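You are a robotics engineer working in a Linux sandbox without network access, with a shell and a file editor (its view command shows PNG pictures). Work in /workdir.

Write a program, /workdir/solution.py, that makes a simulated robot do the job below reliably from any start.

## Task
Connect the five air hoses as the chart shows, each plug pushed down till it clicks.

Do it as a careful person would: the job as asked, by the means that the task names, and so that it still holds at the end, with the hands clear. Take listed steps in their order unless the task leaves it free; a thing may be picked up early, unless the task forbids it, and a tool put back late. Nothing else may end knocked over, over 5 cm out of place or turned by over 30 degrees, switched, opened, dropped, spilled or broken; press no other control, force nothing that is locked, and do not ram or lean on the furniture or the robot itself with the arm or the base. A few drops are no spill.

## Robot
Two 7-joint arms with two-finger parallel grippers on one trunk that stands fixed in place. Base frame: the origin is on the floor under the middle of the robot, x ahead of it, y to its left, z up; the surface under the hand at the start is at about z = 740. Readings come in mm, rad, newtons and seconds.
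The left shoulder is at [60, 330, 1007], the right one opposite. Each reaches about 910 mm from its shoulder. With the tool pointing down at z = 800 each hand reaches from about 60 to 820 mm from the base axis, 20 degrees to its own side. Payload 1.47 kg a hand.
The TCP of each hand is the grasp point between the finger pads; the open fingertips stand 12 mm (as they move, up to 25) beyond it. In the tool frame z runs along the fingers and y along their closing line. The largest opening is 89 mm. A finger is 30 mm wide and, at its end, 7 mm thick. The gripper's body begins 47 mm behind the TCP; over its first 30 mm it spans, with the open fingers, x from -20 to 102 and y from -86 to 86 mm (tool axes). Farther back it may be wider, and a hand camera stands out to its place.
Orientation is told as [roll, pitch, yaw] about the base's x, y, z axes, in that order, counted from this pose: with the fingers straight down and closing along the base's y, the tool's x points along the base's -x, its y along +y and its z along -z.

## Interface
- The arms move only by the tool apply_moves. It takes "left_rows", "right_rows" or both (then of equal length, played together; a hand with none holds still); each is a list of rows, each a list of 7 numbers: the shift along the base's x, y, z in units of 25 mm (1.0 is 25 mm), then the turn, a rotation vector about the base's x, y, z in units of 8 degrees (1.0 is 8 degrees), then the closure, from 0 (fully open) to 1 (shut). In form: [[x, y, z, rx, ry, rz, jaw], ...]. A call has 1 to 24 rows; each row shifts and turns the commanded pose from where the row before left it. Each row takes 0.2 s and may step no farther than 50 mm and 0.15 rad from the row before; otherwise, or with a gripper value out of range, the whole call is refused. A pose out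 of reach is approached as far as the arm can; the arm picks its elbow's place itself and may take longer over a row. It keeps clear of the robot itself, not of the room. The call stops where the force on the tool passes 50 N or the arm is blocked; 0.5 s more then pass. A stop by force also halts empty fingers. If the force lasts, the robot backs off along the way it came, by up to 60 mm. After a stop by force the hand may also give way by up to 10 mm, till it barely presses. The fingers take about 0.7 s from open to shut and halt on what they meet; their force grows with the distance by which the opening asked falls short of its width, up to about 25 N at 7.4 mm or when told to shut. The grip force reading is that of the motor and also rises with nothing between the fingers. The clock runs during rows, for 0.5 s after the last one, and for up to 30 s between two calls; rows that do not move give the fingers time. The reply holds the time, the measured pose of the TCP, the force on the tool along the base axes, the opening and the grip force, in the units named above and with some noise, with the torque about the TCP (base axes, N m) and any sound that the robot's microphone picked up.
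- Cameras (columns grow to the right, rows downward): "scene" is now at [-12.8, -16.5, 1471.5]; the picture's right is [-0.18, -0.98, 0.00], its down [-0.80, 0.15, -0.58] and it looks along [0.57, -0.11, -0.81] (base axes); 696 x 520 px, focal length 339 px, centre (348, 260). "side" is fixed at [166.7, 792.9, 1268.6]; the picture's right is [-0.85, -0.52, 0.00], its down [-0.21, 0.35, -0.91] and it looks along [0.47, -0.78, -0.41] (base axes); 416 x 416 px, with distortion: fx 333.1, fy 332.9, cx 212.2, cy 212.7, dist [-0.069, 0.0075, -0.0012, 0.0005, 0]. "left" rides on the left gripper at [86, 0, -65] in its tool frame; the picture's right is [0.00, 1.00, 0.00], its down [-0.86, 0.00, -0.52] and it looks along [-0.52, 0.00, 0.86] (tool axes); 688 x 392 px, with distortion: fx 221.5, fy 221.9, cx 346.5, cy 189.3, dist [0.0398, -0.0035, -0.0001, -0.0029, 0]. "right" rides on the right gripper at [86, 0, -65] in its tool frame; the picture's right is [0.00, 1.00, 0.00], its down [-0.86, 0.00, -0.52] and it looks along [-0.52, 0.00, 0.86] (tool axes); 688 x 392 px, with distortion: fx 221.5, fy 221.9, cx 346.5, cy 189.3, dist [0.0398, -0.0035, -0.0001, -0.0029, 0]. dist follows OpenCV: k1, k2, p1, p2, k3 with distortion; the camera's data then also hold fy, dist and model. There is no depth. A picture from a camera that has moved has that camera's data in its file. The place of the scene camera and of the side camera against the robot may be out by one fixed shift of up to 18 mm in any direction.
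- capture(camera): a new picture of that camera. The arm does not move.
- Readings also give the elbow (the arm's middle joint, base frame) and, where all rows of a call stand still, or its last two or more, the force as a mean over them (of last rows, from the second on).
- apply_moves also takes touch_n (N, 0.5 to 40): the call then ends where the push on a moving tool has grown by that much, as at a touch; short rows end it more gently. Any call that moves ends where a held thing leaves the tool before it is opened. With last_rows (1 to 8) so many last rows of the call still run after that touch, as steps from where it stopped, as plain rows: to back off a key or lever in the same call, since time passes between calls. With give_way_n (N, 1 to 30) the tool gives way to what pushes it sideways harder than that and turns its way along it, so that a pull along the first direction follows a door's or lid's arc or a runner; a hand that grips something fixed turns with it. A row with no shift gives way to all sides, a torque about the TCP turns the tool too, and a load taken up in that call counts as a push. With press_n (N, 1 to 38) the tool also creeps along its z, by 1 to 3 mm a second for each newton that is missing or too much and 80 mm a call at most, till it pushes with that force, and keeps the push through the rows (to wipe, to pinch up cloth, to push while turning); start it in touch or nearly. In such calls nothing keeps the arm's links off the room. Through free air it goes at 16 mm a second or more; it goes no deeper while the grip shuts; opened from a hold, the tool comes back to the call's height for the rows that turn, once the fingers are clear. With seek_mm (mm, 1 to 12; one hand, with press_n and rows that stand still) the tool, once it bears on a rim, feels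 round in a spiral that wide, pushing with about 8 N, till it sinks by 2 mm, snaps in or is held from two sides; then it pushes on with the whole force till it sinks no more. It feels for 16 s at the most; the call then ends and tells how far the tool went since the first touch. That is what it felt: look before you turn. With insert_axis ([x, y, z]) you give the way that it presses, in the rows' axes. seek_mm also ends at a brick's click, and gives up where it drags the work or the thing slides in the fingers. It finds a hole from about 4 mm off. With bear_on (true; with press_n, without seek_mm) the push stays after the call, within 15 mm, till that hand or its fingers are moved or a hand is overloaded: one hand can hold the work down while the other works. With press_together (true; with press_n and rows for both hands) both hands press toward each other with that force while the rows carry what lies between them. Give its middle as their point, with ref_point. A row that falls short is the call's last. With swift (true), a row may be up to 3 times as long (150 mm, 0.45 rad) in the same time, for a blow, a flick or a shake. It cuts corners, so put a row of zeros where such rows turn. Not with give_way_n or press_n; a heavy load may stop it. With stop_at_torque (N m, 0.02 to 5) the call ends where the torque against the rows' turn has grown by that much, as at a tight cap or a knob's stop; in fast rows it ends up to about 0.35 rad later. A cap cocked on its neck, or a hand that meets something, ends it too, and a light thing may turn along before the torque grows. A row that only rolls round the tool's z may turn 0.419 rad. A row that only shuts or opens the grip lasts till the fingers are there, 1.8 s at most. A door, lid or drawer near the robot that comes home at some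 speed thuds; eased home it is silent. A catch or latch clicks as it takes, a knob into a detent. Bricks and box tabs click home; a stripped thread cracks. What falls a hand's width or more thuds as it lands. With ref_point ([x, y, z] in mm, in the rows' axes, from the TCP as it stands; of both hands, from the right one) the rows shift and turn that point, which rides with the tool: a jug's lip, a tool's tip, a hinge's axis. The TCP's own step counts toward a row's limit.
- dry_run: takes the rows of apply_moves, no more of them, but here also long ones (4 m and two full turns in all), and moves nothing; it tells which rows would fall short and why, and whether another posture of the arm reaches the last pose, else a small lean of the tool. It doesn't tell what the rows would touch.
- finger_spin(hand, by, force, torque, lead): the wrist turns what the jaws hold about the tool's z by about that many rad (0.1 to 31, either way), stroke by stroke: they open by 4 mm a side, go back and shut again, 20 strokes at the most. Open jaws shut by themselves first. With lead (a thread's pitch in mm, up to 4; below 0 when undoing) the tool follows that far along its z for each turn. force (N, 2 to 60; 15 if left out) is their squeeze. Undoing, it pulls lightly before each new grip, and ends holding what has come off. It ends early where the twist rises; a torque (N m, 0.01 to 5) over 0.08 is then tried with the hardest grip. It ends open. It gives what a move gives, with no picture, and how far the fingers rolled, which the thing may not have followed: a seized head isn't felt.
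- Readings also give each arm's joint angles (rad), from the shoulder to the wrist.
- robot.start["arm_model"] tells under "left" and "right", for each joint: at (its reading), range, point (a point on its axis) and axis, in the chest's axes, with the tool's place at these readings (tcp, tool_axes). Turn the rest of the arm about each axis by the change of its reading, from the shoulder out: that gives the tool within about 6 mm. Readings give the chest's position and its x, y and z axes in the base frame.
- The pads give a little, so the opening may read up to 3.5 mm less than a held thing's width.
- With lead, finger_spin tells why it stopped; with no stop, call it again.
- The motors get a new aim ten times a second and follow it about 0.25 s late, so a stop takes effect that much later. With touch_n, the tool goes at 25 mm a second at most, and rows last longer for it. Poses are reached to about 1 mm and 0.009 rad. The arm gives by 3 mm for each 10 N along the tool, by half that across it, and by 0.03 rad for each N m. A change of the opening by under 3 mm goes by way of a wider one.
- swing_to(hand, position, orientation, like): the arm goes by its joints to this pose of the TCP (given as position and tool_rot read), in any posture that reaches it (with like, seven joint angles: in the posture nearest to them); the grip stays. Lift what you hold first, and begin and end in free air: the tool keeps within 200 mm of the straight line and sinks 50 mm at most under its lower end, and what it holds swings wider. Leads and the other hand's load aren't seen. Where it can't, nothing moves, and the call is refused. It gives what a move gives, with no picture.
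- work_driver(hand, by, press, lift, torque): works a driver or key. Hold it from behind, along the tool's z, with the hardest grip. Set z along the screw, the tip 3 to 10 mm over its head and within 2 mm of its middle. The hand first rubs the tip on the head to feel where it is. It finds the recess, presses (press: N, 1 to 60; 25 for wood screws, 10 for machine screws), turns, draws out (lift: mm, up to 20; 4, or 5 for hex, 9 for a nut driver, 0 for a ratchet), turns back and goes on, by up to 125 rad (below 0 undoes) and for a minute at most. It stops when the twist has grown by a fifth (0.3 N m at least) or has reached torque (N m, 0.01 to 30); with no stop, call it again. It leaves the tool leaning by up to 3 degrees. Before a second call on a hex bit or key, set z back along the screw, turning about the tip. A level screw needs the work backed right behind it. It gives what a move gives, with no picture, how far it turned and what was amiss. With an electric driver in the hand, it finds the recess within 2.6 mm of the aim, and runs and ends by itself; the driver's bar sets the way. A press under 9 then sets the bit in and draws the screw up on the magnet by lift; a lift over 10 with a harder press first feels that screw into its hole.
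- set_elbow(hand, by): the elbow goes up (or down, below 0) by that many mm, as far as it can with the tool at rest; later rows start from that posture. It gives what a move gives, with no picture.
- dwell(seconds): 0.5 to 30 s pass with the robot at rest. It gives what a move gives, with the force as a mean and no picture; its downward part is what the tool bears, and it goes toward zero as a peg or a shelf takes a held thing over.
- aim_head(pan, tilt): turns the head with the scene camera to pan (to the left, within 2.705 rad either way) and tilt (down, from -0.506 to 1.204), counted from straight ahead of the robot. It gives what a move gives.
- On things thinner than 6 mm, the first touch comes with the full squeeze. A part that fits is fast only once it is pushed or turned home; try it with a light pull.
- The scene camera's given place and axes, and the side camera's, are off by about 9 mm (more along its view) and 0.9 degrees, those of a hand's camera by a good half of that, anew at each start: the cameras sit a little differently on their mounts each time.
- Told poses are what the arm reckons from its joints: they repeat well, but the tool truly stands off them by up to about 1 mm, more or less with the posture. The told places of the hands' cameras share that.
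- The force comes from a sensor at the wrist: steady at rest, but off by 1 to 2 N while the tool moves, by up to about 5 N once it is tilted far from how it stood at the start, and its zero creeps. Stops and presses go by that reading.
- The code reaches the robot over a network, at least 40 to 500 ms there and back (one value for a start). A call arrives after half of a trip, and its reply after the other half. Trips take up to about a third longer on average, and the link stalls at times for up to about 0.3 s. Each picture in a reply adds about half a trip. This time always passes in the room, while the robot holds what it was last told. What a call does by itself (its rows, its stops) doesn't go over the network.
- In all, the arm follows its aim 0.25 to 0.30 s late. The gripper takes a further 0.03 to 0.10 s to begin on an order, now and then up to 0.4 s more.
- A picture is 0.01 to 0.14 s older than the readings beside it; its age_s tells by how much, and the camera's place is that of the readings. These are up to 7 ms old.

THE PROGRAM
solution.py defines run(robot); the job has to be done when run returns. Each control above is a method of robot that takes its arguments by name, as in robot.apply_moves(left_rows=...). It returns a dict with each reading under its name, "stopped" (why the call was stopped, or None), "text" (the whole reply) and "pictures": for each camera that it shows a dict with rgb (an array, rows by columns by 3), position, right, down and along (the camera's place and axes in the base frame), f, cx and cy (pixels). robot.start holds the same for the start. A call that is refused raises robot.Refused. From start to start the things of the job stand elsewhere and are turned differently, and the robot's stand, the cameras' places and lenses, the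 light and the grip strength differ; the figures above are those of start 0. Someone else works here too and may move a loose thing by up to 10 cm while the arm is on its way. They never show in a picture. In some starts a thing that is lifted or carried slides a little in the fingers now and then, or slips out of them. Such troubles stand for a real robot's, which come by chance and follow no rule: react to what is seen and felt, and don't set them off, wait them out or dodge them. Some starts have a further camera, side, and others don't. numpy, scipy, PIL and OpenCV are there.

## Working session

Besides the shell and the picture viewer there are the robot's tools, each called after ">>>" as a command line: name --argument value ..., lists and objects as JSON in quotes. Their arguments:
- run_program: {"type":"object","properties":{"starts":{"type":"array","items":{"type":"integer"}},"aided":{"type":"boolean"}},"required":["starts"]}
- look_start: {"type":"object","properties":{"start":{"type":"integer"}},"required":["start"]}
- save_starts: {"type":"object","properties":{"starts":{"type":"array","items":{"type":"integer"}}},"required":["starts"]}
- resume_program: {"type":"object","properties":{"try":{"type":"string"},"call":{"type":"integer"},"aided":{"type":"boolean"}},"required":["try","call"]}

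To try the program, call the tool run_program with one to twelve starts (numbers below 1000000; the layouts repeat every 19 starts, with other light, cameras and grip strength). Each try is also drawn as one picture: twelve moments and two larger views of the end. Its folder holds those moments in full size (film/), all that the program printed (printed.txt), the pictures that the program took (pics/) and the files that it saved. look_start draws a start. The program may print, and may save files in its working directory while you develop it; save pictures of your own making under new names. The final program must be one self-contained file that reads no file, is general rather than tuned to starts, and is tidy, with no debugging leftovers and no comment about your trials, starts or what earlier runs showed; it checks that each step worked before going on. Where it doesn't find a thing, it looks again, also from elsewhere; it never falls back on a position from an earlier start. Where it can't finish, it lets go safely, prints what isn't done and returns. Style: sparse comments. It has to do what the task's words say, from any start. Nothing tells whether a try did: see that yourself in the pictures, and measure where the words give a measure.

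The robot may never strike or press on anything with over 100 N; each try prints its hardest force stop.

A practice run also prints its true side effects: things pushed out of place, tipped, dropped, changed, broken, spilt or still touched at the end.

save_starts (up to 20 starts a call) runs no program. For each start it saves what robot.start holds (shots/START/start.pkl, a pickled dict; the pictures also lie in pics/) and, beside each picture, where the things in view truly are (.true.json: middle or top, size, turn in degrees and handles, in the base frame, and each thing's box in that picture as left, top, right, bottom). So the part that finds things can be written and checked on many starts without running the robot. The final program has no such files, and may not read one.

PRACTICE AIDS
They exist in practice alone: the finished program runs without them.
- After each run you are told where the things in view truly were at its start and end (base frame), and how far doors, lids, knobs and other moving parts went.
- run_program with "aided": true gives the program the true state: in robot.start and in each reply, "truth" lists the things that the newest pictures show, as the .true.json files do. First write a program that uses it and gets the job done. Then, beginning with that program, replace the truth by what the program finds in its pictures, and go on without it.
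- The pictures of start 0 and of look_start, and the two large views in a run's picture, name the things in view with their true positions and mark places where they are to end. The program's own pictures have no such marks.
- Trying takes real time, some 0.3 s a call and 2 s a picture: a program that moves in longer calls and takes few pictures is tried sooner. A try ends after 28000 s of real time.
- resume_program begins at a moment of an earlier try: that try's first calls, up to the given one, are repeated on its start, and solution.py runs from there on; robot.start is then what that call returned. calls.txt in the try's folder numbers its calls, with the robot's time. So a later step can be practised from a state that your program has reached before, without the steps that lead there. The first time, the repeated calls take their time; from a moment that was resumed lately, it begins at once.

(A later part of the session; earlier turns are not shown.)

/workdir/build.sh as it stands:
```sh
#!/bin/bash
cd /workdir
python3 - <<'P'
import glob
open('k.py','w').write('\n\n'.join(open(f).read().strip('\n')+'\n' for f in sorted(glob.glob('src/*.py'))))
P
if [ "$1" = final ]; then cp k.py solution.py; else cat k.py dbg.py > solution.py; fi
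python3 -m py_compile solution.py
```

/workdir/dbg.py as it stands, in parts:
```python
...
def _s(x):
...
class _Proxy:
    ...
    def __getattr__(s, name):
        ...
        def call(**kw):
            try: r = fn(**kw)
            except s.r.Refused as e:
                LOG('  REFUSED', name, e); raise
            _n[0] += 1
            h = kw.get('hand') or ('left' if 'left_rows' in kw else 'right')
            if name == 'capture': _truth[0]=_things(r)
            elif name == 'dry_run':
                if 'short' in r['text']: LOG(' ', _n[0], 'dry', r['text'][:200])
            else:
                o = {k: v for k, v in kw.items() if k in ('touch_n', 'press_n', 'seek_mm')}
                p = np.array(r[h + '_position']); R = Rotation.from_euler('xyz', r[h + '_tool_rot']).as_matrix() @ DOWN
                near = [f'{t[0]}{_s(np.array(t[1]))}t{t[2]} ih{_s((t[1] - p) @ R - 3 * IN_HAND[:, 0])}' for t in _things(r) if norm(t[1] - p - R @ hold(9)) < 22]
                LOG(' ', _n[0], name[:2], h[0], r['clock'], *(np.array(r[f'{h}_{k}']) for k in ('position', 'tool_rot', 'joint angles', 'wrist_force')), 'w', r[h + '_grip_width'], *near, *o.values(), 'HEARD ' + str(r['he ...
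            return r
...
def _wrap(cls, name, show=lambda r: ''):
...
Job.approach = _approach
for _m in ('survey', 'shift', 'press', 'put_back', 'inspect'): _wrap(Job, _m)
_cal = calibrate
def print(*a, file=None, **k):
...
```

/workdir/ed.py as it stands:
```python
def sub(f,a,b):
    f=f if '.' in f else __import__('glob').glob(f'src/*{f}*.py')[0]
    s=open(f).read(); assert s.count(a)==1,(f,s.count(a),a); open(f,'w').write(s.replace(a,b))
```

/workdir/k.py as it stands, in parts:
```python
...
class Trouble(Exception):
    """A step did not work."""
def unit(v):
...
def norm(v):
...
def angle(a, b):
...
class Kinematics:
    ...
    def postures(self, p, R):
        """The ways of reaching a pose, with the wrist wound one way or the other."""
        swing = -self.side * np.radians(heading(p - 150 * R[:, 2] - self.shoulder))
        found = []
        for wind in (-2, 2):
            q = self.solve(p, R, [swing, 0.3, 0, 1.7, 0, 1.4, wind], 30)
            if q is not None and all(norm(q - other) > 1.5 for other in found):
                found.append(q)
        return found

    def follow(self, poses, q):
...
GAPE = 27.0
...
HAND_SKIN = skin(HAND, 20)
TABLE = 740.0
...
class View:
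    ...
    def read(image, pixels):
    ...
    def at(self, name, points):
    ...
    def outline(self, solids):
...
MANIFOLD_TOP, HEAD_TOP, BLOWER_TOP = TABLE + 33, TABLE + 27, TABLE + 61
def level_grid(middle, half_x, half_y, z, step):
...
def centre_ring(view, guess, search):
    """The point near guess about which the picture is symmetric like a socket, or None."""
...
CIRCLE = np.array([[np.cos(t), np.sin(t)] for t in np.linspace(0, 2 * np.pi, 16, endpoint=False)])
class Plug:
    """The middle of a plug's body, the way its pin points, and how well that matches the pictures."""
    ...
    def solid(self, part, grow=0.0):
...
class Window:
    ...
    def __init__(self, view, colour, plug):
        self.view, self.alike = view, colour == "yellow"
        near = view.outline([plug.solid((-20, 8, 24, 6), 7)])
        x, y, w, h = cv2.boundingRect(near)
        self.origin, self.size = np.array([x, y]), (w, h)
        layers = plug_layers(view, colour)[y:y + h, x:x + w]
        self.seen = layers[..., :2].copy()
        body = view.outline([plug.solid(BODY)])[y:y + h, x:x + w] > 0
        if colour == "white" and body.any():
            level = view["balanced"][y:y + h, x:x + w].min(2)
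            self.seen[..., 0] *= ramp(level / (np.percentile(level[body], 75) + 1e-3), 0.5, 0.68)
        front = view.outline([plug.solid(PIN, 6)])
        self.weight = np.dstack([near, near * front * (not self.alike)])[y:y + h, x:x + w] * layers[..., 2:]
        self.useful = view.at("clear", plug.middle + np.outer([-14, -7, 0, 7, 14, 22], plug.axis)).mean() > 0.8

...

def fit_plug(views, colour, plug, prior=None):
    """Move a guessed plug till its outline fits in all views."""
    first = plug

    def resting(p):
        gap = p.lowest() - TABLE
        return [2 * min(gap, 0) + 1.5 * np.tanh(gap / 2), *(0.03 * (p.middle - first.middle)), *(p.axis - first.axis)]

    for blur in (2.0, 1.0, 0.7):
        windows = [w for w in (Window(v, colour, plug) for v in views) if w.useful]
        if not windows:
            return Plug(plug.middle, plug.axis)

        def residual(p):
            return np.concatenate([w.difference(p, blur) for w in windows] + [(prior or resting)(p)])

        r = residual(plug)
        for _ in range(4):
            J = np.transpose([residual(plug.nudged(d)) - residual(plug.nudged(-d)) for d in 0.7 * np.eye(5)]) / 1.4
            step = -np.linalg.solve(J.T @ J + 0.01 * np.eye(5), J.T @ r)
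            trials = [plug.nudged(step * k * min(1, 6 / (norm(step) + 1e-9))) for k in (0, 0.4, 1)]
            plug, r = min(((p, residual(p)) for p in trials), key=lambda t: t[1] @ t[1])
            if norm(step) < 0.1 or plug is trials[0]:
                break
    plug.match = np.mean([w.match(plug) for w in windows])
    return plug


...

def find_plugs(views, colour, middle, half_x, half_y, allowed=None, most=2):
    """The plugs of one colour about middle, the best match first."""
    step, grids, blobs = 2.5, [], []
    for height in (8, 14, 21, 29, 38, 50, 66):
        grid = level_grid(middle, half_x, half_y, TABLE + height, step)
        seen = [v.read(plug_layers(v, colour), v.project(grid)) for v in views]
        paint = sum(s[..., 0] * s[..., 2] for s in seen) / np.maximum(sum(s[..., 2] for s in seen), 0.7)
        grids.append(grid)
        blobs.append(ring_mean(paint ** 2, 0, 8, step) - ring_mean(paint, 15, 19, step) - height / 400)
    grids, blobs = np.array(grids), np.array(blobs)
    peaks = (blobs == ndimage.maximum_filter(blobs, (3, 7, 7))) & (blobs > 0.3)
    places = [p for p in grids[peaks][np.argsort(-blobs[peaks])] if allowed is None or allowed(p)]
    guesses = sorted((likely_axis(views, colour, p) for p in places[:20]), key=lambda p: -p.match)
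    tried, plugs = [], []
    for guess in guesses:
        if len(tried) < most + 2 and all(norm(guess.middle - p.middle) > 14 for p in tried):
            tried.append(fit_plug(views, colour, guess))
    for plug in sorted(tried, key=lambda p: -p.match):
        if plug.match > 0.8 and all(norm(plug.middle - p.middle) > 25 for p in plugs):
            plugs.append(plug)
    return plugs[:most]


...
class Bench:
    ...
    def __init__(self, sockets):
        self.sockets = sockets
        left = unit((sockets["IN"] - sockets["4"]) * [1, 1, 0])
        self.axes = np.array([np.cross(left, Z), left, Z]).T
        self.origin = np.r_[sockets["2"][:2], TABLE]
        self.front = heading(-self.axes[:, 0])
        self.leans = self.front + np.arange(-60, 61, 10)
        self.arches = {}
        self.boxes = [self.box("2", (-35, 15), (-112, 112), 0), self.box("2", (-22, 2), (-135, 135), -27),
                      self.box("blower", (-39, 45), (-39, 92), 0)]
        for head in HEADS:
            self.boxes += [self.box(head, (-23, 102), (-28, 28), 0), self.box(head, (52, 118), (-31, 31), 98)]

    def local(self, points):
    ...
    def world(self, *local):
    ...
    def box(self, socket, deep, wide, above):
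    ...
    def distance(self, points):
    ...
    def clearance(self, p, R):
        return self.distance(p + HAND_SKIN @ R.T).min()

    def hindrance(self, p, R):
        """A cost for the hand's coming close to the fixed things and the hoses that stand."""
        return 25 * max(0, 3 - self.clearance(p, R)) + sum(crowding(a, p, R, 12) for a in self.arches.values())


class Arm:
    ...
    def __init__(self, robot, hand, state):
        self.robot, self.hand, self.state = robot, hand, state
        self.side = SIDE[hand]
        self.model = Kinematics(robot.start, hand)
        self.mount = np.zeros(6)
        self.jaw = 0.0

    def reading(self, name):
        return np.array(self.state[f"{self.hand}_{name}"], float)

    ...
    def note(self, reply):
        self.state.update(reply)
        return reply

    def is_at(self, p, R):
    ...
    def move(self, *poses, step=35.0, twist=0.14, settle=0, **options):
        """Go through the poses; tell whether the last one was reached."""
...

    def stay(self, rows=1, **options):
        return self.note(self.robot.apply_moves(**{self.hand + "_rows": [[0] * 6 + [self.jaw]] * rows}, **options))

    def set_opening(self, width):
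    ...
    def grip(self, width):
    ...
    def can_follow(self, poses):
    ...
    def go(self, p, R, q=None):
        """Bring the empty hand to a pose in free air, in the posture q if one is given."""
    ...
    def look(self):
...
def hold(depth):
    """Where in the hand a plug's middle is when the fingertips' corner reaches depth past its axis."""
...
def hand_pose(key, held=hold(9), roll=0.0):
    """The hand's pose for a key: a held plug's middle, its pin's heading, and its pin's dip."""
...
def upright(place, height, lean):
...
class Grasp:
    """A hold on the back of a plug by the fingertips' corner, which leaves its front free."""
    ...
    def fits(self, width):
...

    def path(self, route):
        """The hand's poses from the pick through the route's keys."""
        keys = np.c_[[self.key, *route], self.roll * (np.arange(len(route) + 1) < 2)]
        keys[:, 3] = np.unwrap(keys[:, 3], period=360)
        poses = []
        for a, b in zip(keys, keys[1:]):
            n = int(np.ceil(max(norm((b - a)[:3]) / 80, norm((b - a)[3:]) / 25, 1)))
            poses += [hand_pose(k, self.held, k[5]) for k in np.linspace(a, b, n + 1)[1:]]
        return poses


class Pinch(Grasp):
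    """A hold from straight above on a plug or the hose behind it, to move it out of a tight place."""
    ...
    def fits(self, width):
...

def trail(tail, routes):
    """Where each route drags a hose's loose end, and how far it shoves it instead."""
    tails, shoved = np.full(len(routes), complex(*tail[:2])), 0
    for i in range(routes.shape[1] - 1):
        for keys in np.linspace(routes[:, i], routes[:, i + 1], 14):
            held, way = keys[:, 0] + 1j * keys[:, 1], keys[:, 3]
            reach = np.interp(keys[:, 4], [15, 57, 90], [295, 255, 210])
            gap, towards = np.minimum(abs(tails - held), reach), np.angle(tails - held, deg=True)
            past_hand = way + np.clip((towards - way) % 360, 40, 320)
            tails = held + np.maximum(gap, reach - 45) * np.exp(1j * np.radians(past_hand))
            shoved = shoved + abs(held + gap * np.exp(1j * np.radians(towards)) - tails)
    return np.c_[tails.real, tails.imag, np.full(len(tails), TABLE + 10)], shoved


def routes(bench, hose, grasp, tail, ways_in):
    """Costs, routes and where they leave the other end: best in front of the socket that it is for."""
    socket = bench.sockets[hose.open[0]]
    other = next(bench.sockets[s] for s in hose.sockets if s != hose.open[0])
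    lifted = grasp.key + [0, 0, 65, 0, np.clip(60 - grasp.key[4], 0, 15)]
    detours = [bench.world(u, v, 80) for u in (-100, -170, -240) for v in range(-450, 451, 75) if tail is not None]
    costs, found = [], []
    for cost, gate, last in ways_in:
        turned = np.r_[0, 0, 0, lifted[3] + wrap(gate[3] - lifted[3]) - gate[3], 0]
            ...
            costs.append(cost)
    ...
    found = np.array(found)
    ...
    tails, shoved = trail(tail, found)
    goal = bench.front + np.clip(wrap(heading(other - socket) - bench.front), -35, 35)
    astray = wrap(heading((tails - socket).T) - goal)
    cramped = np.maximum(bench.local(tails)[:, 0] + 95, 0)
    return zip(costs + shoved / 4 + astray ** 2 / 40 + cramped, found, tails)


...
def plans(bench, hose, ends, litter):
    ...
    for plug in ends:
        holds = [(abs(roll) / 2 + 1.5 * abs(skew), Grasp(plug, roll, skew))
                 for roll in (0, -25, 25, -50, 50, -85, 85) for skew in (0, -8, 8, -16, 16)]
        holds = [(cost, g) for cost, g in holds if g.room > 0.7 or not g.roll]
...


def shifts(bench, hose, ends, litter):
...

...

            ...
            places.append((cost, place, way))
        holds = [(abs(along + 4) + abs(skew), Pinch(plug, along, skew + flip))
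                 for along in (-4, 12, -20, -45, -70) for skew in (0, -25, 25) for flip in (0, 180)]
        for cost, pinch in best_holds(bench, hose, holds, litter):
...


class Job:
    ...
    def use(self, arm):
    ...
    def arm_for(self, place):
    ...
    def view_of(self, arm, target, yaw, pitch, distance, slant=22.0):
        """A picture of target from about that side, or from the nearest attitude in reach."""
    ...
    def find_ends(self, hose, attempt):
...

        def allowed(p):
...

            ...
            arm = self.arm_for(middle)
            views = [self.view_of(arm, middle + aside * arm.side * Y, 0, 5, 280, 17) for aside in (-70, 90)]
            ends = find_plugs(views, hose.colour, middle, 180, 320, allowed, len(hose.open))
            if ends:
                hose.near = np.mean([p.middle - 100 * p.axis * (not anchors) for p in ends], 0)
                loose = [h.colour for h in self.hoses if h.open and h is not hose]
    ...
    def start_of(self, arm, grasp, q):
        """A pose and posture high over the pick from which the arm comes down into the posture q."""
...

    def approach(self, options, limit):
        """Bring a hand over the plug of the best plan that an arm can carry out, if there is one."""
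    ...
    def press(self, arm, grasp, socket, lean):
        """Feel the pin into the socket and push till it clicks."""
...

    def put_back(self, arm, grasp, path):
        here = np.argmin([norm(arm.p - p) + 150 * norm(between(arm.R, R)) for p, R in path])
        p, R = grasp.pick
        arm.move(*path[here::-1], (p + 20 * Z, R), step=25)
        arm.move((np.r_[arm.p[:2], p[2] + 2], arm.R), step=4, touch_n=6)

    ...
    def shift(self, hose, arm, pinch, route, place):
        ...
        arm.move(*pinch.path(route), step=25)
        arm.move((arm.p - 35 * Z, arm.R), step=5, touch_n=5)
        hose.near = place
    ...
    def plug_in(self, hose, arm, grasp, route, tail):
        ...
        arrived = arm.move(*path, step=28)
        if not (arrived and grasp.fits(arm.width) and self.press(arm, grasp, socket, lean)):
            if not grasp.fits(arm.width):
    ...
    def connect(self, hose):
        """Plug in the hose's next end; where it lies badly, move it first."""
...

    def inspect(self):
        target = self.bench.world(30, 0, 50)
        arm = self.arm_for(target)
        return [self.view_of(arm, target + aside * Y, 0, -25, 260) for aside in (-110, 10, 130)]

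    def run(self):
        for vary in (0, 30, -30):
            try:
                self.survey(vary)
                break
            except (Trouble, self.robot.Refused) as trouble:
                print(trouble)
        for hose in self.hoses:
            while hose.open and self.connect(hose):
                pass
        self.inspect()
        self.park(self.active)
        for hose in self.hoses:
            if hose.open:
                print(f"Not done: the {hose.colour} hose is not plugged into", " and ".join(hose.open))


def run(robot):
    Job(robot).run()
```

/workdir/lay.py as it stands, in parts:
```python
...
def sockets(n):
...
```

```bash
cd /workdir && cat > src/i_seat.py <<'P'
class Seating:
    """Brings a held plug home. Heights are those of its middle over the socket: 25 on the rim, 12 when home."""

    def __init__(self, arm, grasp, socket, lean):
        self.arm, self.grasp, self.socket, self.lean = arm, grasp, socket, lean
        arm.move(self.pose(32), step=8, settle=3)
        self.unloaded, self.snaps = arm.reading("wrist_force")[2], arm.snaps

    def pose(self, height):
        return hand_pose(upright(self.socket, height, self.lean), self.grasp.held)

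    @property
    def height(self):
        return (self.arm.p + self.arm.R @ self.grasp.held - self.socket)[2]

    @property
    def load(self):
        return self.arm.reading("wrist_force")[2] - self.unloaded

    @property
    def clicked(self):
        return self.arm.snaps > self.snaps

    def enter(self):
        """Lower the pin into the hole; where it lands on the rim, feel round for the hole."""
        self.arm.move(self.pose(18), step=2, touch_n=5)
        for seek in (4, 7):
            if self.height > 21 and not self.clicked:
                self.arm.stay(3, press_n=8, seek_mm=seek, insert_axis=[0, 0, -1])
        return self.height < 23

    def push(self):
        """Push in short steps, each aimed anew, since the arm yields and a plug that leans jams."""
        for _ in range(8):
            if self.clicked or self.load > 32 or self.height < 8:
                break
            self.arm.move(self.pose(self.height - 3), step=2, settle=1)
        self.arm.rise(0.35 * max(self.load, 0))
        return self.clicked

    def grip_anew(self):
        self.arm.grip(21)
        self.grasp.held = hold(10)
        self.arm.move(self.pose(17.5), step=3, settle=1)
        self.arm.grip(0)
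        return self.grasp.fits(self.arm.width)

    def holds(self):
        """Whether the plug resists a light pull."""
        self.arm.rise(8, step=1, touch_n=8)
        return self.load < -6 and self.height < 14

    def seat(self):
        if self.enter() and not self.push() and self.height > 8 and self.grip_anew():
            self.push()
        return self.clicked or self.holds()
P
python3 - <<'P'
from ed import sub
# arm
sub('arm','''        self.jaw = 0.0

''','''        self.jaw = 0.0
        self.snaps = 0

''')
sub('arm','''        self.state.update(reply)
''','''        self.state.update(reply)
        self.snaps += "snap" in str(reply.get("heard"))
''')
sub('arm','''    def stay(self''','''    def rise(self, by, **options):
        return self.move((self.p + by * Z, self.R), **options)

    def stay(self''')
# kin
sub('kin','if q is not None and all(norm','if q is not None and abs(q[0]) < 2.3 and all(norm')
# plug
sub('plug','near = view.outline([plug.solid((-20, 8, 24, 6), 7)])','near = view.outline([plug.solid((-20, 8, 32 if self.alike else 24, 6), 7)])')
sub('plug','def fit_plug(views, colour, plug, prior=None):','def fit_plug(views, colour, plug):')
sub('plug','[(prior or resting)(p)]','[resting(p)]')
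sub('plug','''        if not windows:
''','''        if len(windows) < 2:
''')
sub('plug','def find_plugs(views, colour, middle, half_x, half_y, allowed=None, most=2):','def find_plugs(views, colour, middle, allowed, most):')
sub('plug','level_grid(middle, half_x, half_y, TABLE + height, step)','level_grid(middle, 180, 320, TABLE + height, step)')
sub('plug','if allowed is None or allowed(p)]','if allowed(p)]')
sub('plug','''            tried.append(fit_plug(views, colour, guess))
''','''            ways = (1, -1) if colour == "yellow" else (1,)
            tried.append(max((fit_plug(views, colour, Plug(guess.middle, way * guess.axis)) for way in ways),
                             key=lambda p: p.match))
''')
sub('plug','if plug.match > 0.8 and all(','if plug.match > 0.8 and allowed(plug.middle) and all(')
# bench
sub('bench','self.box("blower", (-39, 45), (-39, 92), 0)]','self.box("blower", (-46, 55), (-39, 104), 4), self.box("blower", (-10, 24), (-58, 122), -52)]')
sub('bench','''        """A cost for the hand's coming close to the fixed things and the hoses that stand."""
        return 25 * max(0, 3 - self.clearance(p, R)) + sum''','''        """A cost for the hand's coming close to the fixed things and the hoses that stand."""
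        return 25 * max(0, 3 - self.clearance(p, R)) + sum''')
sub('bench','''        return self.distance(p + HAND_SKIN @ R.T).min()
''','''        """The gap between the hand and the fixed things; only the fingertips may come near the table."""
        points = p + HAND_SKIN @ R.T
        return min(self.distance(points).min(), points[HAND_SKIN[:, 2] < -20, 2].min() - TABLE - 5)
''')
# plan
sub('plan','''    def path(self, route):''','''    def over(self, distance):
        """The pose from which the fingers come down astride the plug."""
        p, R = self.pick
        return p + R @ unit(R[2] * [1, 0, 1]) * distance, R

    def path(self, route):''')
sub('plan','''def trail(tail, routes):''','''def trail(tail, routes):''')
sub('plan','reach = np.interp(keys[:, 4], [15, 57, 90], [295, 255, 210])','reach = np.interp(keys[:, 4], [15, 57, 90], [295, 255, 210]) - 0.9 * (routes[:, -1, 2] - HEAD_TOP - 45)')
sub('plan','% 360, 40, 320)','% 360, 52, 308)')
sub('plan','- bench.front), -35, 35)','- bench.front), -25, 25)')
sub('plan','bench.local(tails)[:, 0] + 95, 0)','bench.local(tails)[:, 0] + 100, 0)')
sub('plan','''(abs(roll) / 2 + 1.5 * abs(skew), Grasp(plug, roll, skew))
                 for roll in (0, -25, 25, -50, 50, -85, 85) for skew in (0, -8, 8, -16, 16)]''','''(abs(roll) / 2 + skew ** 2 / 2, Grasp(plug, roll, skew))
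                 for roll in (0, -25, 25, -50, 50, -85, 85) for skew in (0, -5, 5, -10, 10)]''')
sub('plan','''(abs(along + 4) + abs(skew), Pinch(plug, along, skew + flip))
                 for along in (-4, 12, -20, -45, -70) for skew in (0, -25, 25) for flip in (0, 180)]''','''(abs(along + 4) + 2 * abs(skew), Pinch(plug, along, skew + flip))
                 for along in (-4, 12, -20, -40) for skew in (0, -12, 12) for flip in (0, 180)]''')
# job
s=open('src/j_job.py').read()
a=s.index('            views = [self.view_of(arm, middle + aside * arm.side * Y, 0, 5, 280, 17)'); b=s.index('            if ends:\n')
s=s[:a]+'''            views = [self.view_of(arm, middle - 70 * arm.side * Y, 0, 5, 280, 17)]
            for ahead, aside in ((0, 90), (50, 10)):
                views.append(self.view_of(arm, middle + [ahead, aside * arm.side, 0], 0, 5, 280, 17))
                ends = find_plugs(views, hose.colour, middle, allowed, len(hose.open))
                if len(ends) == len(hose.open):
                    break
'''+s[b:]
a=s.index('    def approach('); b=s.index('    def put_back(')
s=s[:a]+'''    def lookouts(self, arm, grasp):
        """Two poses from which the hand's camera sees the plug past the fingers."""
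        p, R = grasp.pick
        aside = min((p + R @ [41, d, -68] for d in (-85, 85)),
                    key=lambda at: self.bench.hindrance(at, R) + norm(at - arm.model.shoulder) / 10 - at[2])
        return [(aside, R), (p + R @ [33, 0, -38], R)]

    def approach(self, options, limit):
        """Bring a hand over the plug of the best plan that an arm can carry out, if there is one."""
        starts, reached, refused = {}, {}, []
        for _, grasp, route, tail in sorted((o for o in options if o[0] < limit), key=lambda o: o[0]):
            poses = None
            side = route[-1][1] + grasp.pick[0][1] - 200 * grasp.plug.axis[1]
            for arm in sorted(self.arms, key=lambda a: -a.side * side - 200 * (a is self.active)):
                last = arm, round(route[-1][3]) % 360
                if (arm, grasp) not in starts:
                    starts[arm, grasp] = [(q, self.start_of(arm, grasp, q)) for q in arm.model.postures(*grasp.pick)]
                if last not in reached:
                    reached[last] = all(arm.model.postures(*hand_pose(route[-1] - [0, 0, z, 0, 0])) for z in (0, 40))
                for i, (q, start) in enumerate(starts[arm, grasp]):
                    if start is None or not reached[last] or refused.count((last, grasp, i)) > 3:
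                        continue
                    refused.append((last, grasp, i))
                    poses = poses or [grasp.pick] + grasp.path([*route, route[-1] - [0, 0, 40, 0, 0]])
                    if arm.model.follow(poses, q) is None:
                        continue
                    self.use(arm)
                    if not (norm(arm.q - start[2]) < 1 and arm.is_at(*start[:2]) or arm.go(*start)):
                        starts[arm, grasp][i] = q, None
                    elif arm.can_follow(self.lookouts(arm, grasp) + poses):
                        return arm, grasp, route, tail
                    elif not arm.can_follow(self.lookouts(arm, grasp) + poses[:2]):
                        starts[arm, grasp][i] = q, None
        return None

    def take(self, arm, hose, grasp):
        """Look at the plug once more from close by and close the fingers on it."""
        hose.failed.append(grasp)
        arm.set_opening(60)
        views = []
        for pose in self.lookouts(arm, grasp):
            arm.move(pose, settle=1)
            views.append(arm.look())
        plug = fit_plug(views, hose.colour, grasp.plug)
        if plug.match < 0.78 or angle(plug.axis, grasp.plug.axis) > 35 or norm(plug.middle - grasp.plug.middle) > 15:
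            raise Trouble("the plug is no longer where it was seen")
        grasp = type(grasp)(plug, *grasp.style)
        arm.set_opening(GAPE)
        if not arm.move(grasp.over(30), step=12, settle=1):
            raise Trouble("the hand did not get to the plug")
        arm.move(grasp.pick, step=4, touch_n=8)
        if norm(arm.p - grasp.pick[0]) > 4:
            raise Trouble("the fingers met something beside the plug")
        grasp.held = (grasp.key[:3] - arm.p) @ arm.R * [1, 0, 1]
        arm.grip(0)
        if not grasp.fits(arm.width):
            raise Trouble("the fingers did not close on the plug alone")
        return grasp

'''+s[b:]
s=s.replace('self.press(arm, grasp, socket, lean)','Seating(arm, grasp, socket, lean).seat()')
s=s.replace('''        here = np.argmin(''','''        arm.rise(20, step=5)
        here = np.argmin(''')
s=s.replace("arm.move((arm.p - 35 * Z, arm.R), step=5, touch_n=5)","arm.rise(-35, step=5, touch_n=5)")
s=s.replace("arm.move((np.r_[arm.p[:2], p[2] + 2], arm.R), step=4, touch_n=6)","arm.rise(p[2] + 2 - arm.p[2], step=4, touch_n=6)")
a=s.index('    def inspect(')
s=s[:a]+'''    def inspect(self):
        """Look over the sockets; one whose ring still shows has no plug in it."""
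        target = self.bench.world(30, 0, 30)
        arm = self.arm_for(target)
        views = [self.view_of(arm, target + aside * Y, 0, -5, 260) for aside in (-140, -40, 60, 160)]
        for hose in self.hoses:
            empty = [s for s in hose.sockets
                     if sum(centre_ring(v, self.bench.sockets[s], 2) is not None for v in views) > 1]
            hose.open = [s for s in hose.sockets if s in empty or s in hose.open]
            if hose.open:
                self.bench.arches.pop(hose, None)

    def attempt(self, step, *arguments):
        try:
            step(*arguments)
        except (Trouble, self.robot.Refused) as trouble:
            print(trouble)
            return False
        return True

    def run(self):
        if not any(self.attempt(self.survey, vary) for vary in (0, 30, -30)):
            print("Not done: no hose is connected")
            return
        for _ in range(3):
            for hose in self.hoses:
                while hose.open and self.connect(hose):
                    pass
            self.attempt(self.inspect)
            if not any(hose.open for hose in self.hoses):
                break
        self.attempt(self.park, self.active)
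        for hose in self.hoses:
            if hose.open:
                print(f"Not done: the {hose.colour} hose is not plugged into", " and ".join(hose.open))


def run(robot):
    Job(robot).run()
'''
open('src/j_job.py','w').write(s)
sub('dbg.py',"for _m in ('survey', 'shift', 'press', 'put_back', 'inspect'): _wrap(Job, _m)","""for _m in ('survey', 'shift', 'put_back', 'inspect'): _wrap(Job, _m)
_wrap(Seating, 'seat', lambda r: [r])
for _m in ('push', 'grip_anew', 'holds'): _wrap(Seating, _m)
_seat = [None]; _si = Seating.__init__
def _init(self, *a): _seat[0] = self; _si(self, *a)
Seating.__init__ = _init""")
sub('dbg.py',"""            _n[0] += 1
""","""            _n[0] += 1
            if _n[0] > 750: raise RuntimeError('too long')
""")
sub('dbg.py',"""*near, *o.values(),""","""*near, *o.values(), *(['h', _s(p + R @ _seat[0].grasp.held - _seat[0].socket), 'T', _s(1000 * np.array(r[h + '_ft_torque']))] if _seat[0] and norm(p - _seat[0].socket) < 65 else []),""")
P
./build.sh; cat > t10.py <<'P'
import k,glob,re,time,pickle,sys
from show import *
for d in sorted(glob.glob(f'runs/{int(sys.argv[1]):03d}_*')):
    Ls=open(d+'/log.txt').read().split('\n'); out=[]
    for i,l in enumerate(Ls):
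        if l.startswith('> inspect'):
            S=pickle.load(open(d+'/cal.pkl','rb'))[1]
            for x in Ls[i+1:]:
                if x.startswith(('>','!')): break
                if 'LOOK' in x:
                    n=int(x.split()[0]); v=load(d,n); out.append((n,[s for s in S if k.centre_ring(v,S[s],2) is not None]))
    print(d,out)
P
python3 t10.py 7; (time python3 t6.py) 2>&1 | cut -c1-250
```

```text
runs/007_start0 [(323, []), (326, []), (329, [])]
runs/007_start1 [(351, []), (354, ['yellow']), (357, [])]
runs/007_start10 [(692, ['4']), (695, ['4']), (698, ['4'])]
runs/007_start11 [(393, []), (396, []), (399, [])]
runs/007_start2 [(571, ['4']), (574, ['yellow', '4']), (577, ['4'])]
runs/007_start3 [(384, []), (387, []), (390, ['yellow'])]
runs/007_start4 [(372, []), (375, ['yellow']), (378, [])]
runs/007_start5 [(403, []), (406, []), (409, [])]
runs/007_start6 [(337, []), (340, []), (343, ['yellow'])]
runs/007_start7 [(349, []), (352, []), (355, [])]
runs/007_start8 [(175, ['red', 'yellow', 'blue', 'blower', 'IN', '1', '2', '3', '4']), (178, ['red', 'yellow', 'green', 'blue', 'blower', 'IN', '1', '2', '3', '4']), (181, ['red', 'yellow', 'green', 'blue', 'blower', 'IN', '1', '2', '3', '4'])]
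runs/007_start9 [(461, ['yellow', '4']), (464, ['4']), (467, ['yellow', '4'])]
 0 | y r  20/ 20 L160 T214 r  6 | g r  60/ 60 L240 T160 r 32 | b r  25/ 25 L200 T145 r  9 | r r  30/ 30 L160 T217 r  9 SHIFT r(-4, 0) 11 | w r 116/116 L160 T220 l  6 8s
 1 | y l  19/ 19 L160 T212 l  6 | g r  54/ 54 L240 T162 r 46 | b r  23/ 23 L200 T147 r  8 | r r  31/ 31 L160 T213 l  7 SHIFT l(-4, 180) 66 | w l 118/118 L160 T219 l  6 8s
 2 | y l  36/ 36 L150 T205 l  6 | g r  65/ 65 L240 T163 r 40 | b l  29/ 74 L180 T128 r 34 | r l  24/ 24 L160 T212 l  7 SHIFT l(-4, 180) 71 | w l 118/118 L160 T219 l  6 8s
 3 | y r  22/ 22 L150 T209 r  6 | g r  49/ 49 L240 T156 r 47 | b r  23/ 23 L200 T145 r 10 | r r  26/ 26 L160 T215 r  8 SHIFT r(-4, 0) 13 | w l 117/117 L160 T220 l  6 8s
 4 | y l  19/ 19 L160 T213 l  6 | g r  64/ 64 L240 T165 l 33 | b l  30/ 30 L200 T144 l 10 | r l  30/ 30 L160 T217 l  9 SHIFT l(-4, 180) 51 | w l 117/117 L160 T219 l  6 8s
 5 | y l  22/ 22 L150 T205 r  6 | g r  32/ 32 L240 T165 r  8 | b r  25/ 26 L200 T145 r  9 | r r  28/ 28 L160 T213 r  7 | w l 118/118 L160 T213 l  6 7s
 6 | y r  49/ 49 L160 T212 r  6 | g r  49/ 49 L240 T158 r 38 | b r  25/ 25 L200 T144 r 11 | r r  27/ 27 L160 T215 r  8 SHIFT r(-4, 0) 10 | w r 110/110 L160 T216 l  6 8s
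 7 | y r  78/ 78 L220 T168 r  9 | g r  57/ 57 L240 T160 r 51 | b r  30/ 80 L200 T144 r 10 | r r  22/ 22 L160 T217 r  9 SHIFT l(-4, 0) 58 | w l 112/112 L160 T212 l  6 8s
 8 | y l  21/ 21 L150 T203 l  6 | g r  54/ 54 L240 T166 r 31 | b l  28/ 76 L180 T128 r 34 | r l  23/ 23 L160 T216 l  8 SHIFT l(-4, 0) 21 | w l 116/116 L160 T216 l  6 8s
 9 | y l 105/105 L210 T153 l 10 | g r  29/ 29 L240 T160 l  7 SHIFT l(-4, 180) 59 | b r  24/ 24 L200 T148 r  7 SHIFT r(-4, 0) 12 | r l  27/ 27 L160 T213 l 13 SHIFT l(-4, 0) 23 | w l 118/118 L160 T217 l  6 10s
10 | y r  19/ 19 L150 T210 r  6 | g r  34/ 34 L240 T167 r  8 | b r  23/ 23 L200 T143 r 13 | r r  32/ 32 L160 T213 r 10 | w l 118/118 L160 T213 l  6 7s
11 | y l  62/ 62 L230 T174 l  9 | g l  50/ 50 L240 T155 l 49 | b l  28/ 28 L200 T147 l  8 | r l  22/ 23 L150 T214 l  7 SHIFT l(-4, 180) 58 | w l 118/118 L160 T219 l  6 8s
12 | y r  21/ 21 L150 T205 r  6 | g r  63/ 63 L240 T159 r 53 | b r  28/ 28 L200 T145 r 10 | r r  23/ 23 L160 T215 r  8 SHIFT r(-4, 180) 15 | w l 115/115 L160 T220 l  6 8s
13 | y l  20/ 20 L160 T215 r  6 | g r  54/ 54 L240 T164 r 37 | b r  26/ 26 L200 T143 r 13 | r r  29/ 29 L160 T216 r  9 SHIFT l(-4, 0) 15 | w l 116/116 L160 T216 l  6 7s
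14 | y r  30/ 30 L140 T197 r  6 | g r  60/ 60 L240 T159 r 33 | b r  26/ 26 L200 T147 r  8 | r r  24/ 24 L160 T215 r  8 SHIFT r(-4, 0) 13 | w l 116/116 L160 T220 l  6 7s
15 | y l  60/ 60 L230 T174 l  9 | g r  39/ 39 L240 T174 l  9 | b l  30/ 30 L200 T143 l 12 | r l  29/ 29 L160 T217 l  9 | w l 120/120 L160 T213 l  6 7s
16 | y l  25/ 25 L150 T203 r  6 | g r  63/ 63 L240 T158 r 56 | b r  25/ 25 L200 T143 r 13 | r r  30/ 30 L160 T213 r 12 | w l 120/120 L160 T213 l  6 7s
17 | y l  25/ 25 L140 T197 l  6 | g r  58/ 58 L240 T160 r 51 | b l  27/ 73 L180 T128 r 34 | r l  22/ 22 L160 T216 l  8 SHIFT l(-4, 0) 20 | w l 115/115 L160 T213 l  6 8s
18 | y r  20/ 20 L160 T214 r  6 | g r  52/ 52 L240 T162 r 44 | b r  28/ 28 L200 T143 r 12 | r r  33/ 33 L160 T212 r  9 | w r 106/106 L160 T212 l  6 7s

real	2m27.584s
user	2m26.953s
sys	0m0.629s
```

```bash
cd /workdir && python3 - <<'P'
from ed import sub
sub('bench','self.box("blower", (-46, 55), (-39, 104), 4)','self.box("blower", (-48, 55), (-39, 104), 0)')
P
./build.sh; cat > t10.py <<'P'
import k,glob,re,time,pickle,sys
from show import *
for d in sorted(glob.glob(f'runs/{int(sys.argv[1]):03d}_*')):
    Ls=open(d+'/log.txt').read().split('\n'); out=[]
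    for i,l in enumerate(Ls):
        if l.startswith('> inspect'):
            S=pickle.load(open(d+'/cal.pkl','rb'))[1]
            for x in Ls[i+1:]:
                if x.startswith(('>','!')): break
                if 'LOOK' in x:
                    n=int(x.split()[0]); v=load(d,n)
                    for s in S:
                        p=k.centre_ring(v,S[s],2)
                        if p is not None:
                            ring=lambda r: v.at('hsv',p+np.c_[k.CIRCLE*r,np.zeros(16)])[:,2]
                            out.append(f'{n}{s[0]}:{ring(1.5).mean()/ring(8).mean():.2f}/{k.norm(p-S[s]):.1f}')
    print(d,*out)
P
python3 t10.py 7
```

```text
runs/007_start0
runs/007_start1 354y:0.93/1.0
runs/007_start10 6924:0.30/0.4 6954:0.30/0.4 6984:0.29/0.4
runs/007_start11
runs/007_start2 5714:0.30/0.5 574y:0.92/0.4 5744:0.31/0.5 5774:0.29/0.8
runs/007_start3 390y:1.03/0.9
runs/007_start4 375y:0.92/2.0
runs/007_start5
runs/007_start6 343y:0.88/4.2
runs/007_start7
runs/007_start8 175r:0.54/1.3 175y:0.48/1.0 175b:0.56/1.1 175b:0.60/2.5 175I:0.44/1.4 1751:0.43/1.1 1752:0.38/0.9 1753:0.34/0.7 1754:0.34/0.8 178r:0.49/0.2 178y:0.51/1.2 178g:0.57/0.4 178b:0.60/0.5 178b:0.53/0.7 178I:0.35/0.1 1781:0.36/0.2 1782:0.32/0.2 1783:0.38/0.2 1784:0.37/0.2 181r:0.54/0.5 181y:0.55/0.9 181g:0.53/0.8 181b:0.61/1.1 181b:0.42/0.4 181I:0.36/0.5 1811:0.38/0.5 1812:0.40/0.5 1813:0.40/0.7 1814:0.44/0.8
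runs/007_start9 461y:0.38/0.6 4614:0.22/0.6 4644:0.29/0.2 467y:0.41/0.2 4674:0.31/0.3
```

```bash
cd /workdir && python3 - <<'P'
from ed import sub
sub('sock','''def adjust(''','''def looks_empty(view, socket):
    hole, ring = (view.at("hsv", socket + radius * CIRCLE @ [X, Y])[:, 2].mean() for radius in (1.5, 8))
    return hole < 0.75 * ring and centre_ring(view, socket, 2) is not None


def adjust(''')
sub('plug','''CIRCLE = np.array([[np.cos(t), np.sin(t)] for t in np.linspace(0, 2 * np.pi, 16, endpoint=False)])
''','')
sub('head','''SIDE = {''','''CIRCLE = np.array([[np.cos(t), np.sin(t)] for t in np.linspace(0, 2 * np.pi, 16, endpoint=False)])
SIDE = {''')
sub('job','''            empty = [s for s in hose.sockets
                     if sum(centre_ring(v, self.bench.sockets[s], 2) is not None for v in views) > 1]
            hose.open = [s for s in hose.sockets if s in empty or s in hose.open]
''','''            hose.open = [s for s in hose.sockets
                         if s in hose.open or sum(looks_empty(v, self.bench.sockets[s]) for v in views) > 1]
''')
P
./build.sh; python3 t6.py 0 2 9 | cut -c1-250
```

```text
 0 | y r  20/ 20 L160 T214 r  6 | g r  60/ 60 L240 T160 r 32 | b r  25/ 25 L200 T145 r  9 | r r  30/ 30 L160 T217 r  9 | w l  84/ 84 L220 T161 l 10 7s
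 2 | y l  36/ 36 L150 T205 l  6 | g r  65/ 65 L240 T163 r 40 | b l  29/ 74 L180 T128 r 34 | r l  24/ 24 L160 T212 l  7 SHIFT l(-4, 180) 71 | w l  27/ 27 L160 T219 l  6 8s
 9 | y l 105/105 L210 T153 l 10 | g r  29/ 29 L240 T160 l  7 SHIFT l(-4, 180) 59 | b r  24/ 24 L200 T148 r  7 SHIFT r(-4, 0) 12 | r l  27/ 27 L160 T213 l 13 SHIFT l(-4, 0) 23 | w l  27/ 27 L160 T217 l  6 9s
```

>>> run_program --starts '[2,9,10,17]' --aided true

```text
start 2: the program ran to its end; ended at 769 s after 423 calls; force stops 0; side effects: none; picture: runs/008_start2/film.png
truly, at the start (base frame, mm): white air hose middle [618.0, 237.0, 744.0]; white hose plug middle [616.0, 392.0, 748.0], turned -180.0 degrees; white hose plug middle [618.0, 81.0, 748.0], turned -179.0 degrees; green air hose middle [628.0, -172.0, 744.0]; green hose plug middle [622.0, -17.0, 748.0], turned 178.0 degrees; green hose plug middle [637.0, -327.0, 748.0], turned 6.0 degrees; red air hose middle [454.0, -124.0, 744.0]; red hose plug middle [412.0, 26.0, 748.0], turned -164.0 degrees; red hose plug middle [495.0, -274.0, 748.0], turned -164.0 degrees; blue air hose middle [555.0, 208.0, 744.0]; blue hose plug middle [530.0, 362.0, 748.0], turned -171.0 degrees; blue hose plug middle [581.0, 55.0, 748.0], turned -171.0 degrees; yellow air hose middle [584.0, -11.0, 747.0]; yellow hose plug middle [505.0, 123.0, 748.0], turned 27.0 degrees; yellow hose plug middle [660.0, -146.0, 748.0], turned -135.0 degrees
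truly, at the end (base frame, mm): white air hose middle [697.0, 194.0, 875.0]; white hose plug middle [715.0, 263.0, 810.0], turned -18.0 degrees; white hose plug middle [678.0, 142.0, 782.0], turned 103.0 degrees; green air hose middle [702.0, 15.0, 854.0]; green hose plug middle [678.0, 96.0, 782.0], turned 150.0 degrees; green hose plug middle [745.0, -50.0, 777.0], turned -111.0 degrees; red air hose middle [713.0, 93.0, 860.0]; red hose plug middle [745.0, 140.0, 776.0], turned -20.0 degrees; red hose plug middle [678.0, 50.0, 783.0], turned 37.0 degrees; blue air hose middle [710.0, -71.0, 854.0]; blue hose plug middle [678.0, 4.0, 782.0], turned 70.0 degrees; blue hose plug middle [745.0, -145.0, 776.0], turned 180.0 degrees; yellow air hose middle [721.0, 17.0, 857.0]; yellow hose plug middle [745.0, 45.0, 776.0], turned -19.0 degrees; yellow hose plug middle [678.0, -42.0, 782.0], turned 143.0 degrees

start 9: the program ran to its end; ended at 684 s after 382 calls; force stops 0; side effects: none; picture: runs/008_start9/film.png
truly, at the start (base frame, mm): white air hose middle [614.0, 288.0, 744.0]; white hose plug middle [619.0, 444.0, 748.0], turned -2.0 degrees; white hose plug middle [607.0, 133.0, 748.0], turned 168.0 degrees; green air hose middle [480.0, -23.0, 744.0]; green hose plug middle [473.0, 132.0, 748.0], turned -177.0 degrees; green hose plug middle [486.0, -179.0, 748.0], turned -177.0 degrees; red air hose middle [569.0, -137.0, 744.0]; red hose plug middle [567.0, 18.0, 748.0], turned -179.0 degrees; red hose plug middle [572.0, -293.0, 748.0], turned -179.0 degrees; blue air hose middle [557.0, 308.0, 747.0]; blue hose plug middle [525.0, 457.0, 748.0], turned -176.0 degrees; blue hose plug middle [624.0, 169.0, 749.0],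 turned 12.0 degrees; yellow air hose middle [570.0, 97.0, 745.0]; yellow hose plug middle [630.0, 241.0, 748.0], turned -42.0 degrees; yellow hose plug middle [519.0, -50.0, 748.0], turned 166.0 degrees
truly, at the end (base frame, mm): white air hose middle [694.0, 251.0, 876.0]; white hose plug middle [679.0, 192.0, 783.0], turned -30.0 degrees; white hose plug middle [715.0, 313.0, 810.0], turned -141.0 degrees; green air hose middle [715.0, 75.0, 856.0]; green hose plug middle [679.0, 146.0, 783.0], turned 124.0 degrees; green hose plug middle [745.0, 0.0, 777.0], turned -107.0 degrees; red air hose middle [714.0, 142.0, 860.0]; red hose plug middle [745.0, 190.0, 776.0], turned -23.0 degrees; red hose plug middle [678.0, 101.0, 783.0], turned 80.0 degrees; blue air hose middle [711.0, -17.0, 854.0]; blue hose plug middle [745.0, -95.0, 776.0], turned -63.0 degrees; blue hose plug middle [679.0, 54.0, 782.0], turned -39.0 degrees; yellow air hose middle [722.0, 71.0, 856.0]; yellow hose plug middle [678.0, 8.0, 782.0], turned 20.0 degrees; yellow hose plug middle [745.0, 95.0, 776.0], turned -161.0 degrees
blue hose: the plug is no longer where it was seen

start 10: the program ran to its end; ended at 700 s after 407 calls; force stops 0; side effects: none; picture: runs/008_start10/film.png
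truly, at the start (base frame, mm): white air hose middle [601.0, 129.0, 744.0]; white hose plug middle [596.0, 284.0, 748.0], turned -178.0 degrees; white hose plug middle [604.0, -27.0, 748.0], turned -178.0 degrees; green air hose middle [469.0, -186.0, 747.0]; green hose plug middle [398.0, -48.0, 748.0], turned -149.0 degrees; green hose plug middle [517.0, -332.0, 748.0], turned 11.0 degrees; red air hose middle [594.0, -282.0, 744.0]; red hose plug middle [561.0, -130.0, 748.0], turned -168.0 degrees; red hose plug middle [625.0, -434.0, 748.0], turned -168.0 degrees; blue air hose middle [471.0, 48.0, 744.0]; blue hose plug middle [493.0, 202.0, 748.0], turned 171.0 degrees; blue hose plug middle [448.0, -106.0, 748.0], turned 171.0 degrees; yellow air hose middle [479.0, -106.0, 744.0]; yellow hose plug middle [512.0, 45.0, 748.0], turned 169.0 degrees; yellow hose plug middle [465.0, -261.0, 748.0], turned -177.0 degrees
truly, at the end (base frame, mm): white air hose middle [699.0, 93.0, 875.0]; white hose plug middle [715.0, 163.0, 810.0], turned -24.0 degrees; white hose plug middle [679.0, 42.0, 782.0], turned 147.0 degrees; green air hose middle [707.0, -86.0, 852.0]; green hose plug middle [745.0, -150.0, 776.0], turned -154.0 degrees; green hose plug middle [678.0, -4.0, 782.0], turned -34.0 degrees; red air hose middle [711.0, -10.0, 861.0]; red hose plug middle [745.0, 39.0, 777.0], turned -27.0 degrees; red hose plug middle [678.0, -50.0, 783.0], turned 67.0 degrees; blue air hose middle [706.0, -171.0, 854.0]; blue hose plug middle [678.0, -96.0, 782.0], turned 61.0 degrees; blue hose plug middle [745.0, -245.0, 777.0], turned -161.0 degrees; yellow air hose middle [718.0, -83.0, 855.0]; yellow hose plug middle [745.0, -55.0, 777.0], turned -30.0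 degrees; yellow hose plug middle [678.0, -142.0, 783.0], turned 60.0 degrees
yellow hose: the plug did not click

start 17: the program ran to its end; ended at 592 s after 338 calls; force stops 0; side effects: none; picture: runs/008_start17/film.png
truly, at the start (base frame, mm): white air hose middle [621.0, 246.0, 744.0]; white hose plug middle [642.0, 400.0, 748.0], turned 172.0 degrees; white hose plug middle [599.0, 92.0, 748.0], turned 172.0 degrees; green air hose middle [613.0, -178.0, 744.0]; green hose plug middle [609.0, -23.0, 748.0], turned -178.0 degrees; green hose plug middle [617.0, -333.0, 748.0], turned -178.0 degrees; red air hose middle [470.0, -54.0, 744.0]; red hose plug middle [450.0, 100.0, 748.0], turned -171.0 degrees; red hose plug middle [490.0, -208.0, 748.0], turned -172.0 degrees; blue air hose middle [540.0, 180.0, 744.0]; blue hose plug middle [531.0, 335.0, 748.0], turned -178.0 degrees; blue hose plug middle [549.0, 24.0, 748.0], turned -179.0 degrees; yellow air hose middle [530.0, 105.0, 747.0]; yellow hose plug middle [588.0, 249.0, 748.0], turned -53.0 degrees; yellow hose plug middle [494.0, -46.0, 748.0], turned 173.0 degrees
truly, at the end (base frame, mm): white air hose middle [696.0, 193.0, 877.0]; white hose plug middle [714.0, 263.0, 810.0], turned -29.0 degrees; white hose plug middle [678.0, 142.0, 783.0], turned 117.0 degrees; green air hose middle [706.0, 20.0, 855.0]; green hose plug middle [678.0, 96.0, 783.0], turned 170.0 degrees; green hose plug middle [745.0, -50.0, 776.0], turned -108.0 degrees; red air hose middle [714.0, 92.0, 860.0]; red hose plug middle [745.0, 140.0, 776.0], turned -20.0 degrees; red hose plug middle [679.0, 50.0, 783.0], turned 36.0 degrees; blue air hose middle [706.0, -70.0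, 854.0]; blue hose plug middle [678.0, 4.0, 782.0], turned 100.0 degrees; blue hose plug middle [745.0, -145.0, 777.0], turned -179.0 degrees; yellow air hose middle [717.0, 16.0, 857.0]; yellow hose plug middle [745.0, 45.0, 776.0], turned -28.0 degrees; yellow hose plug middle [678.0, -42.0, 783.0], turned 81.0 degrees
```

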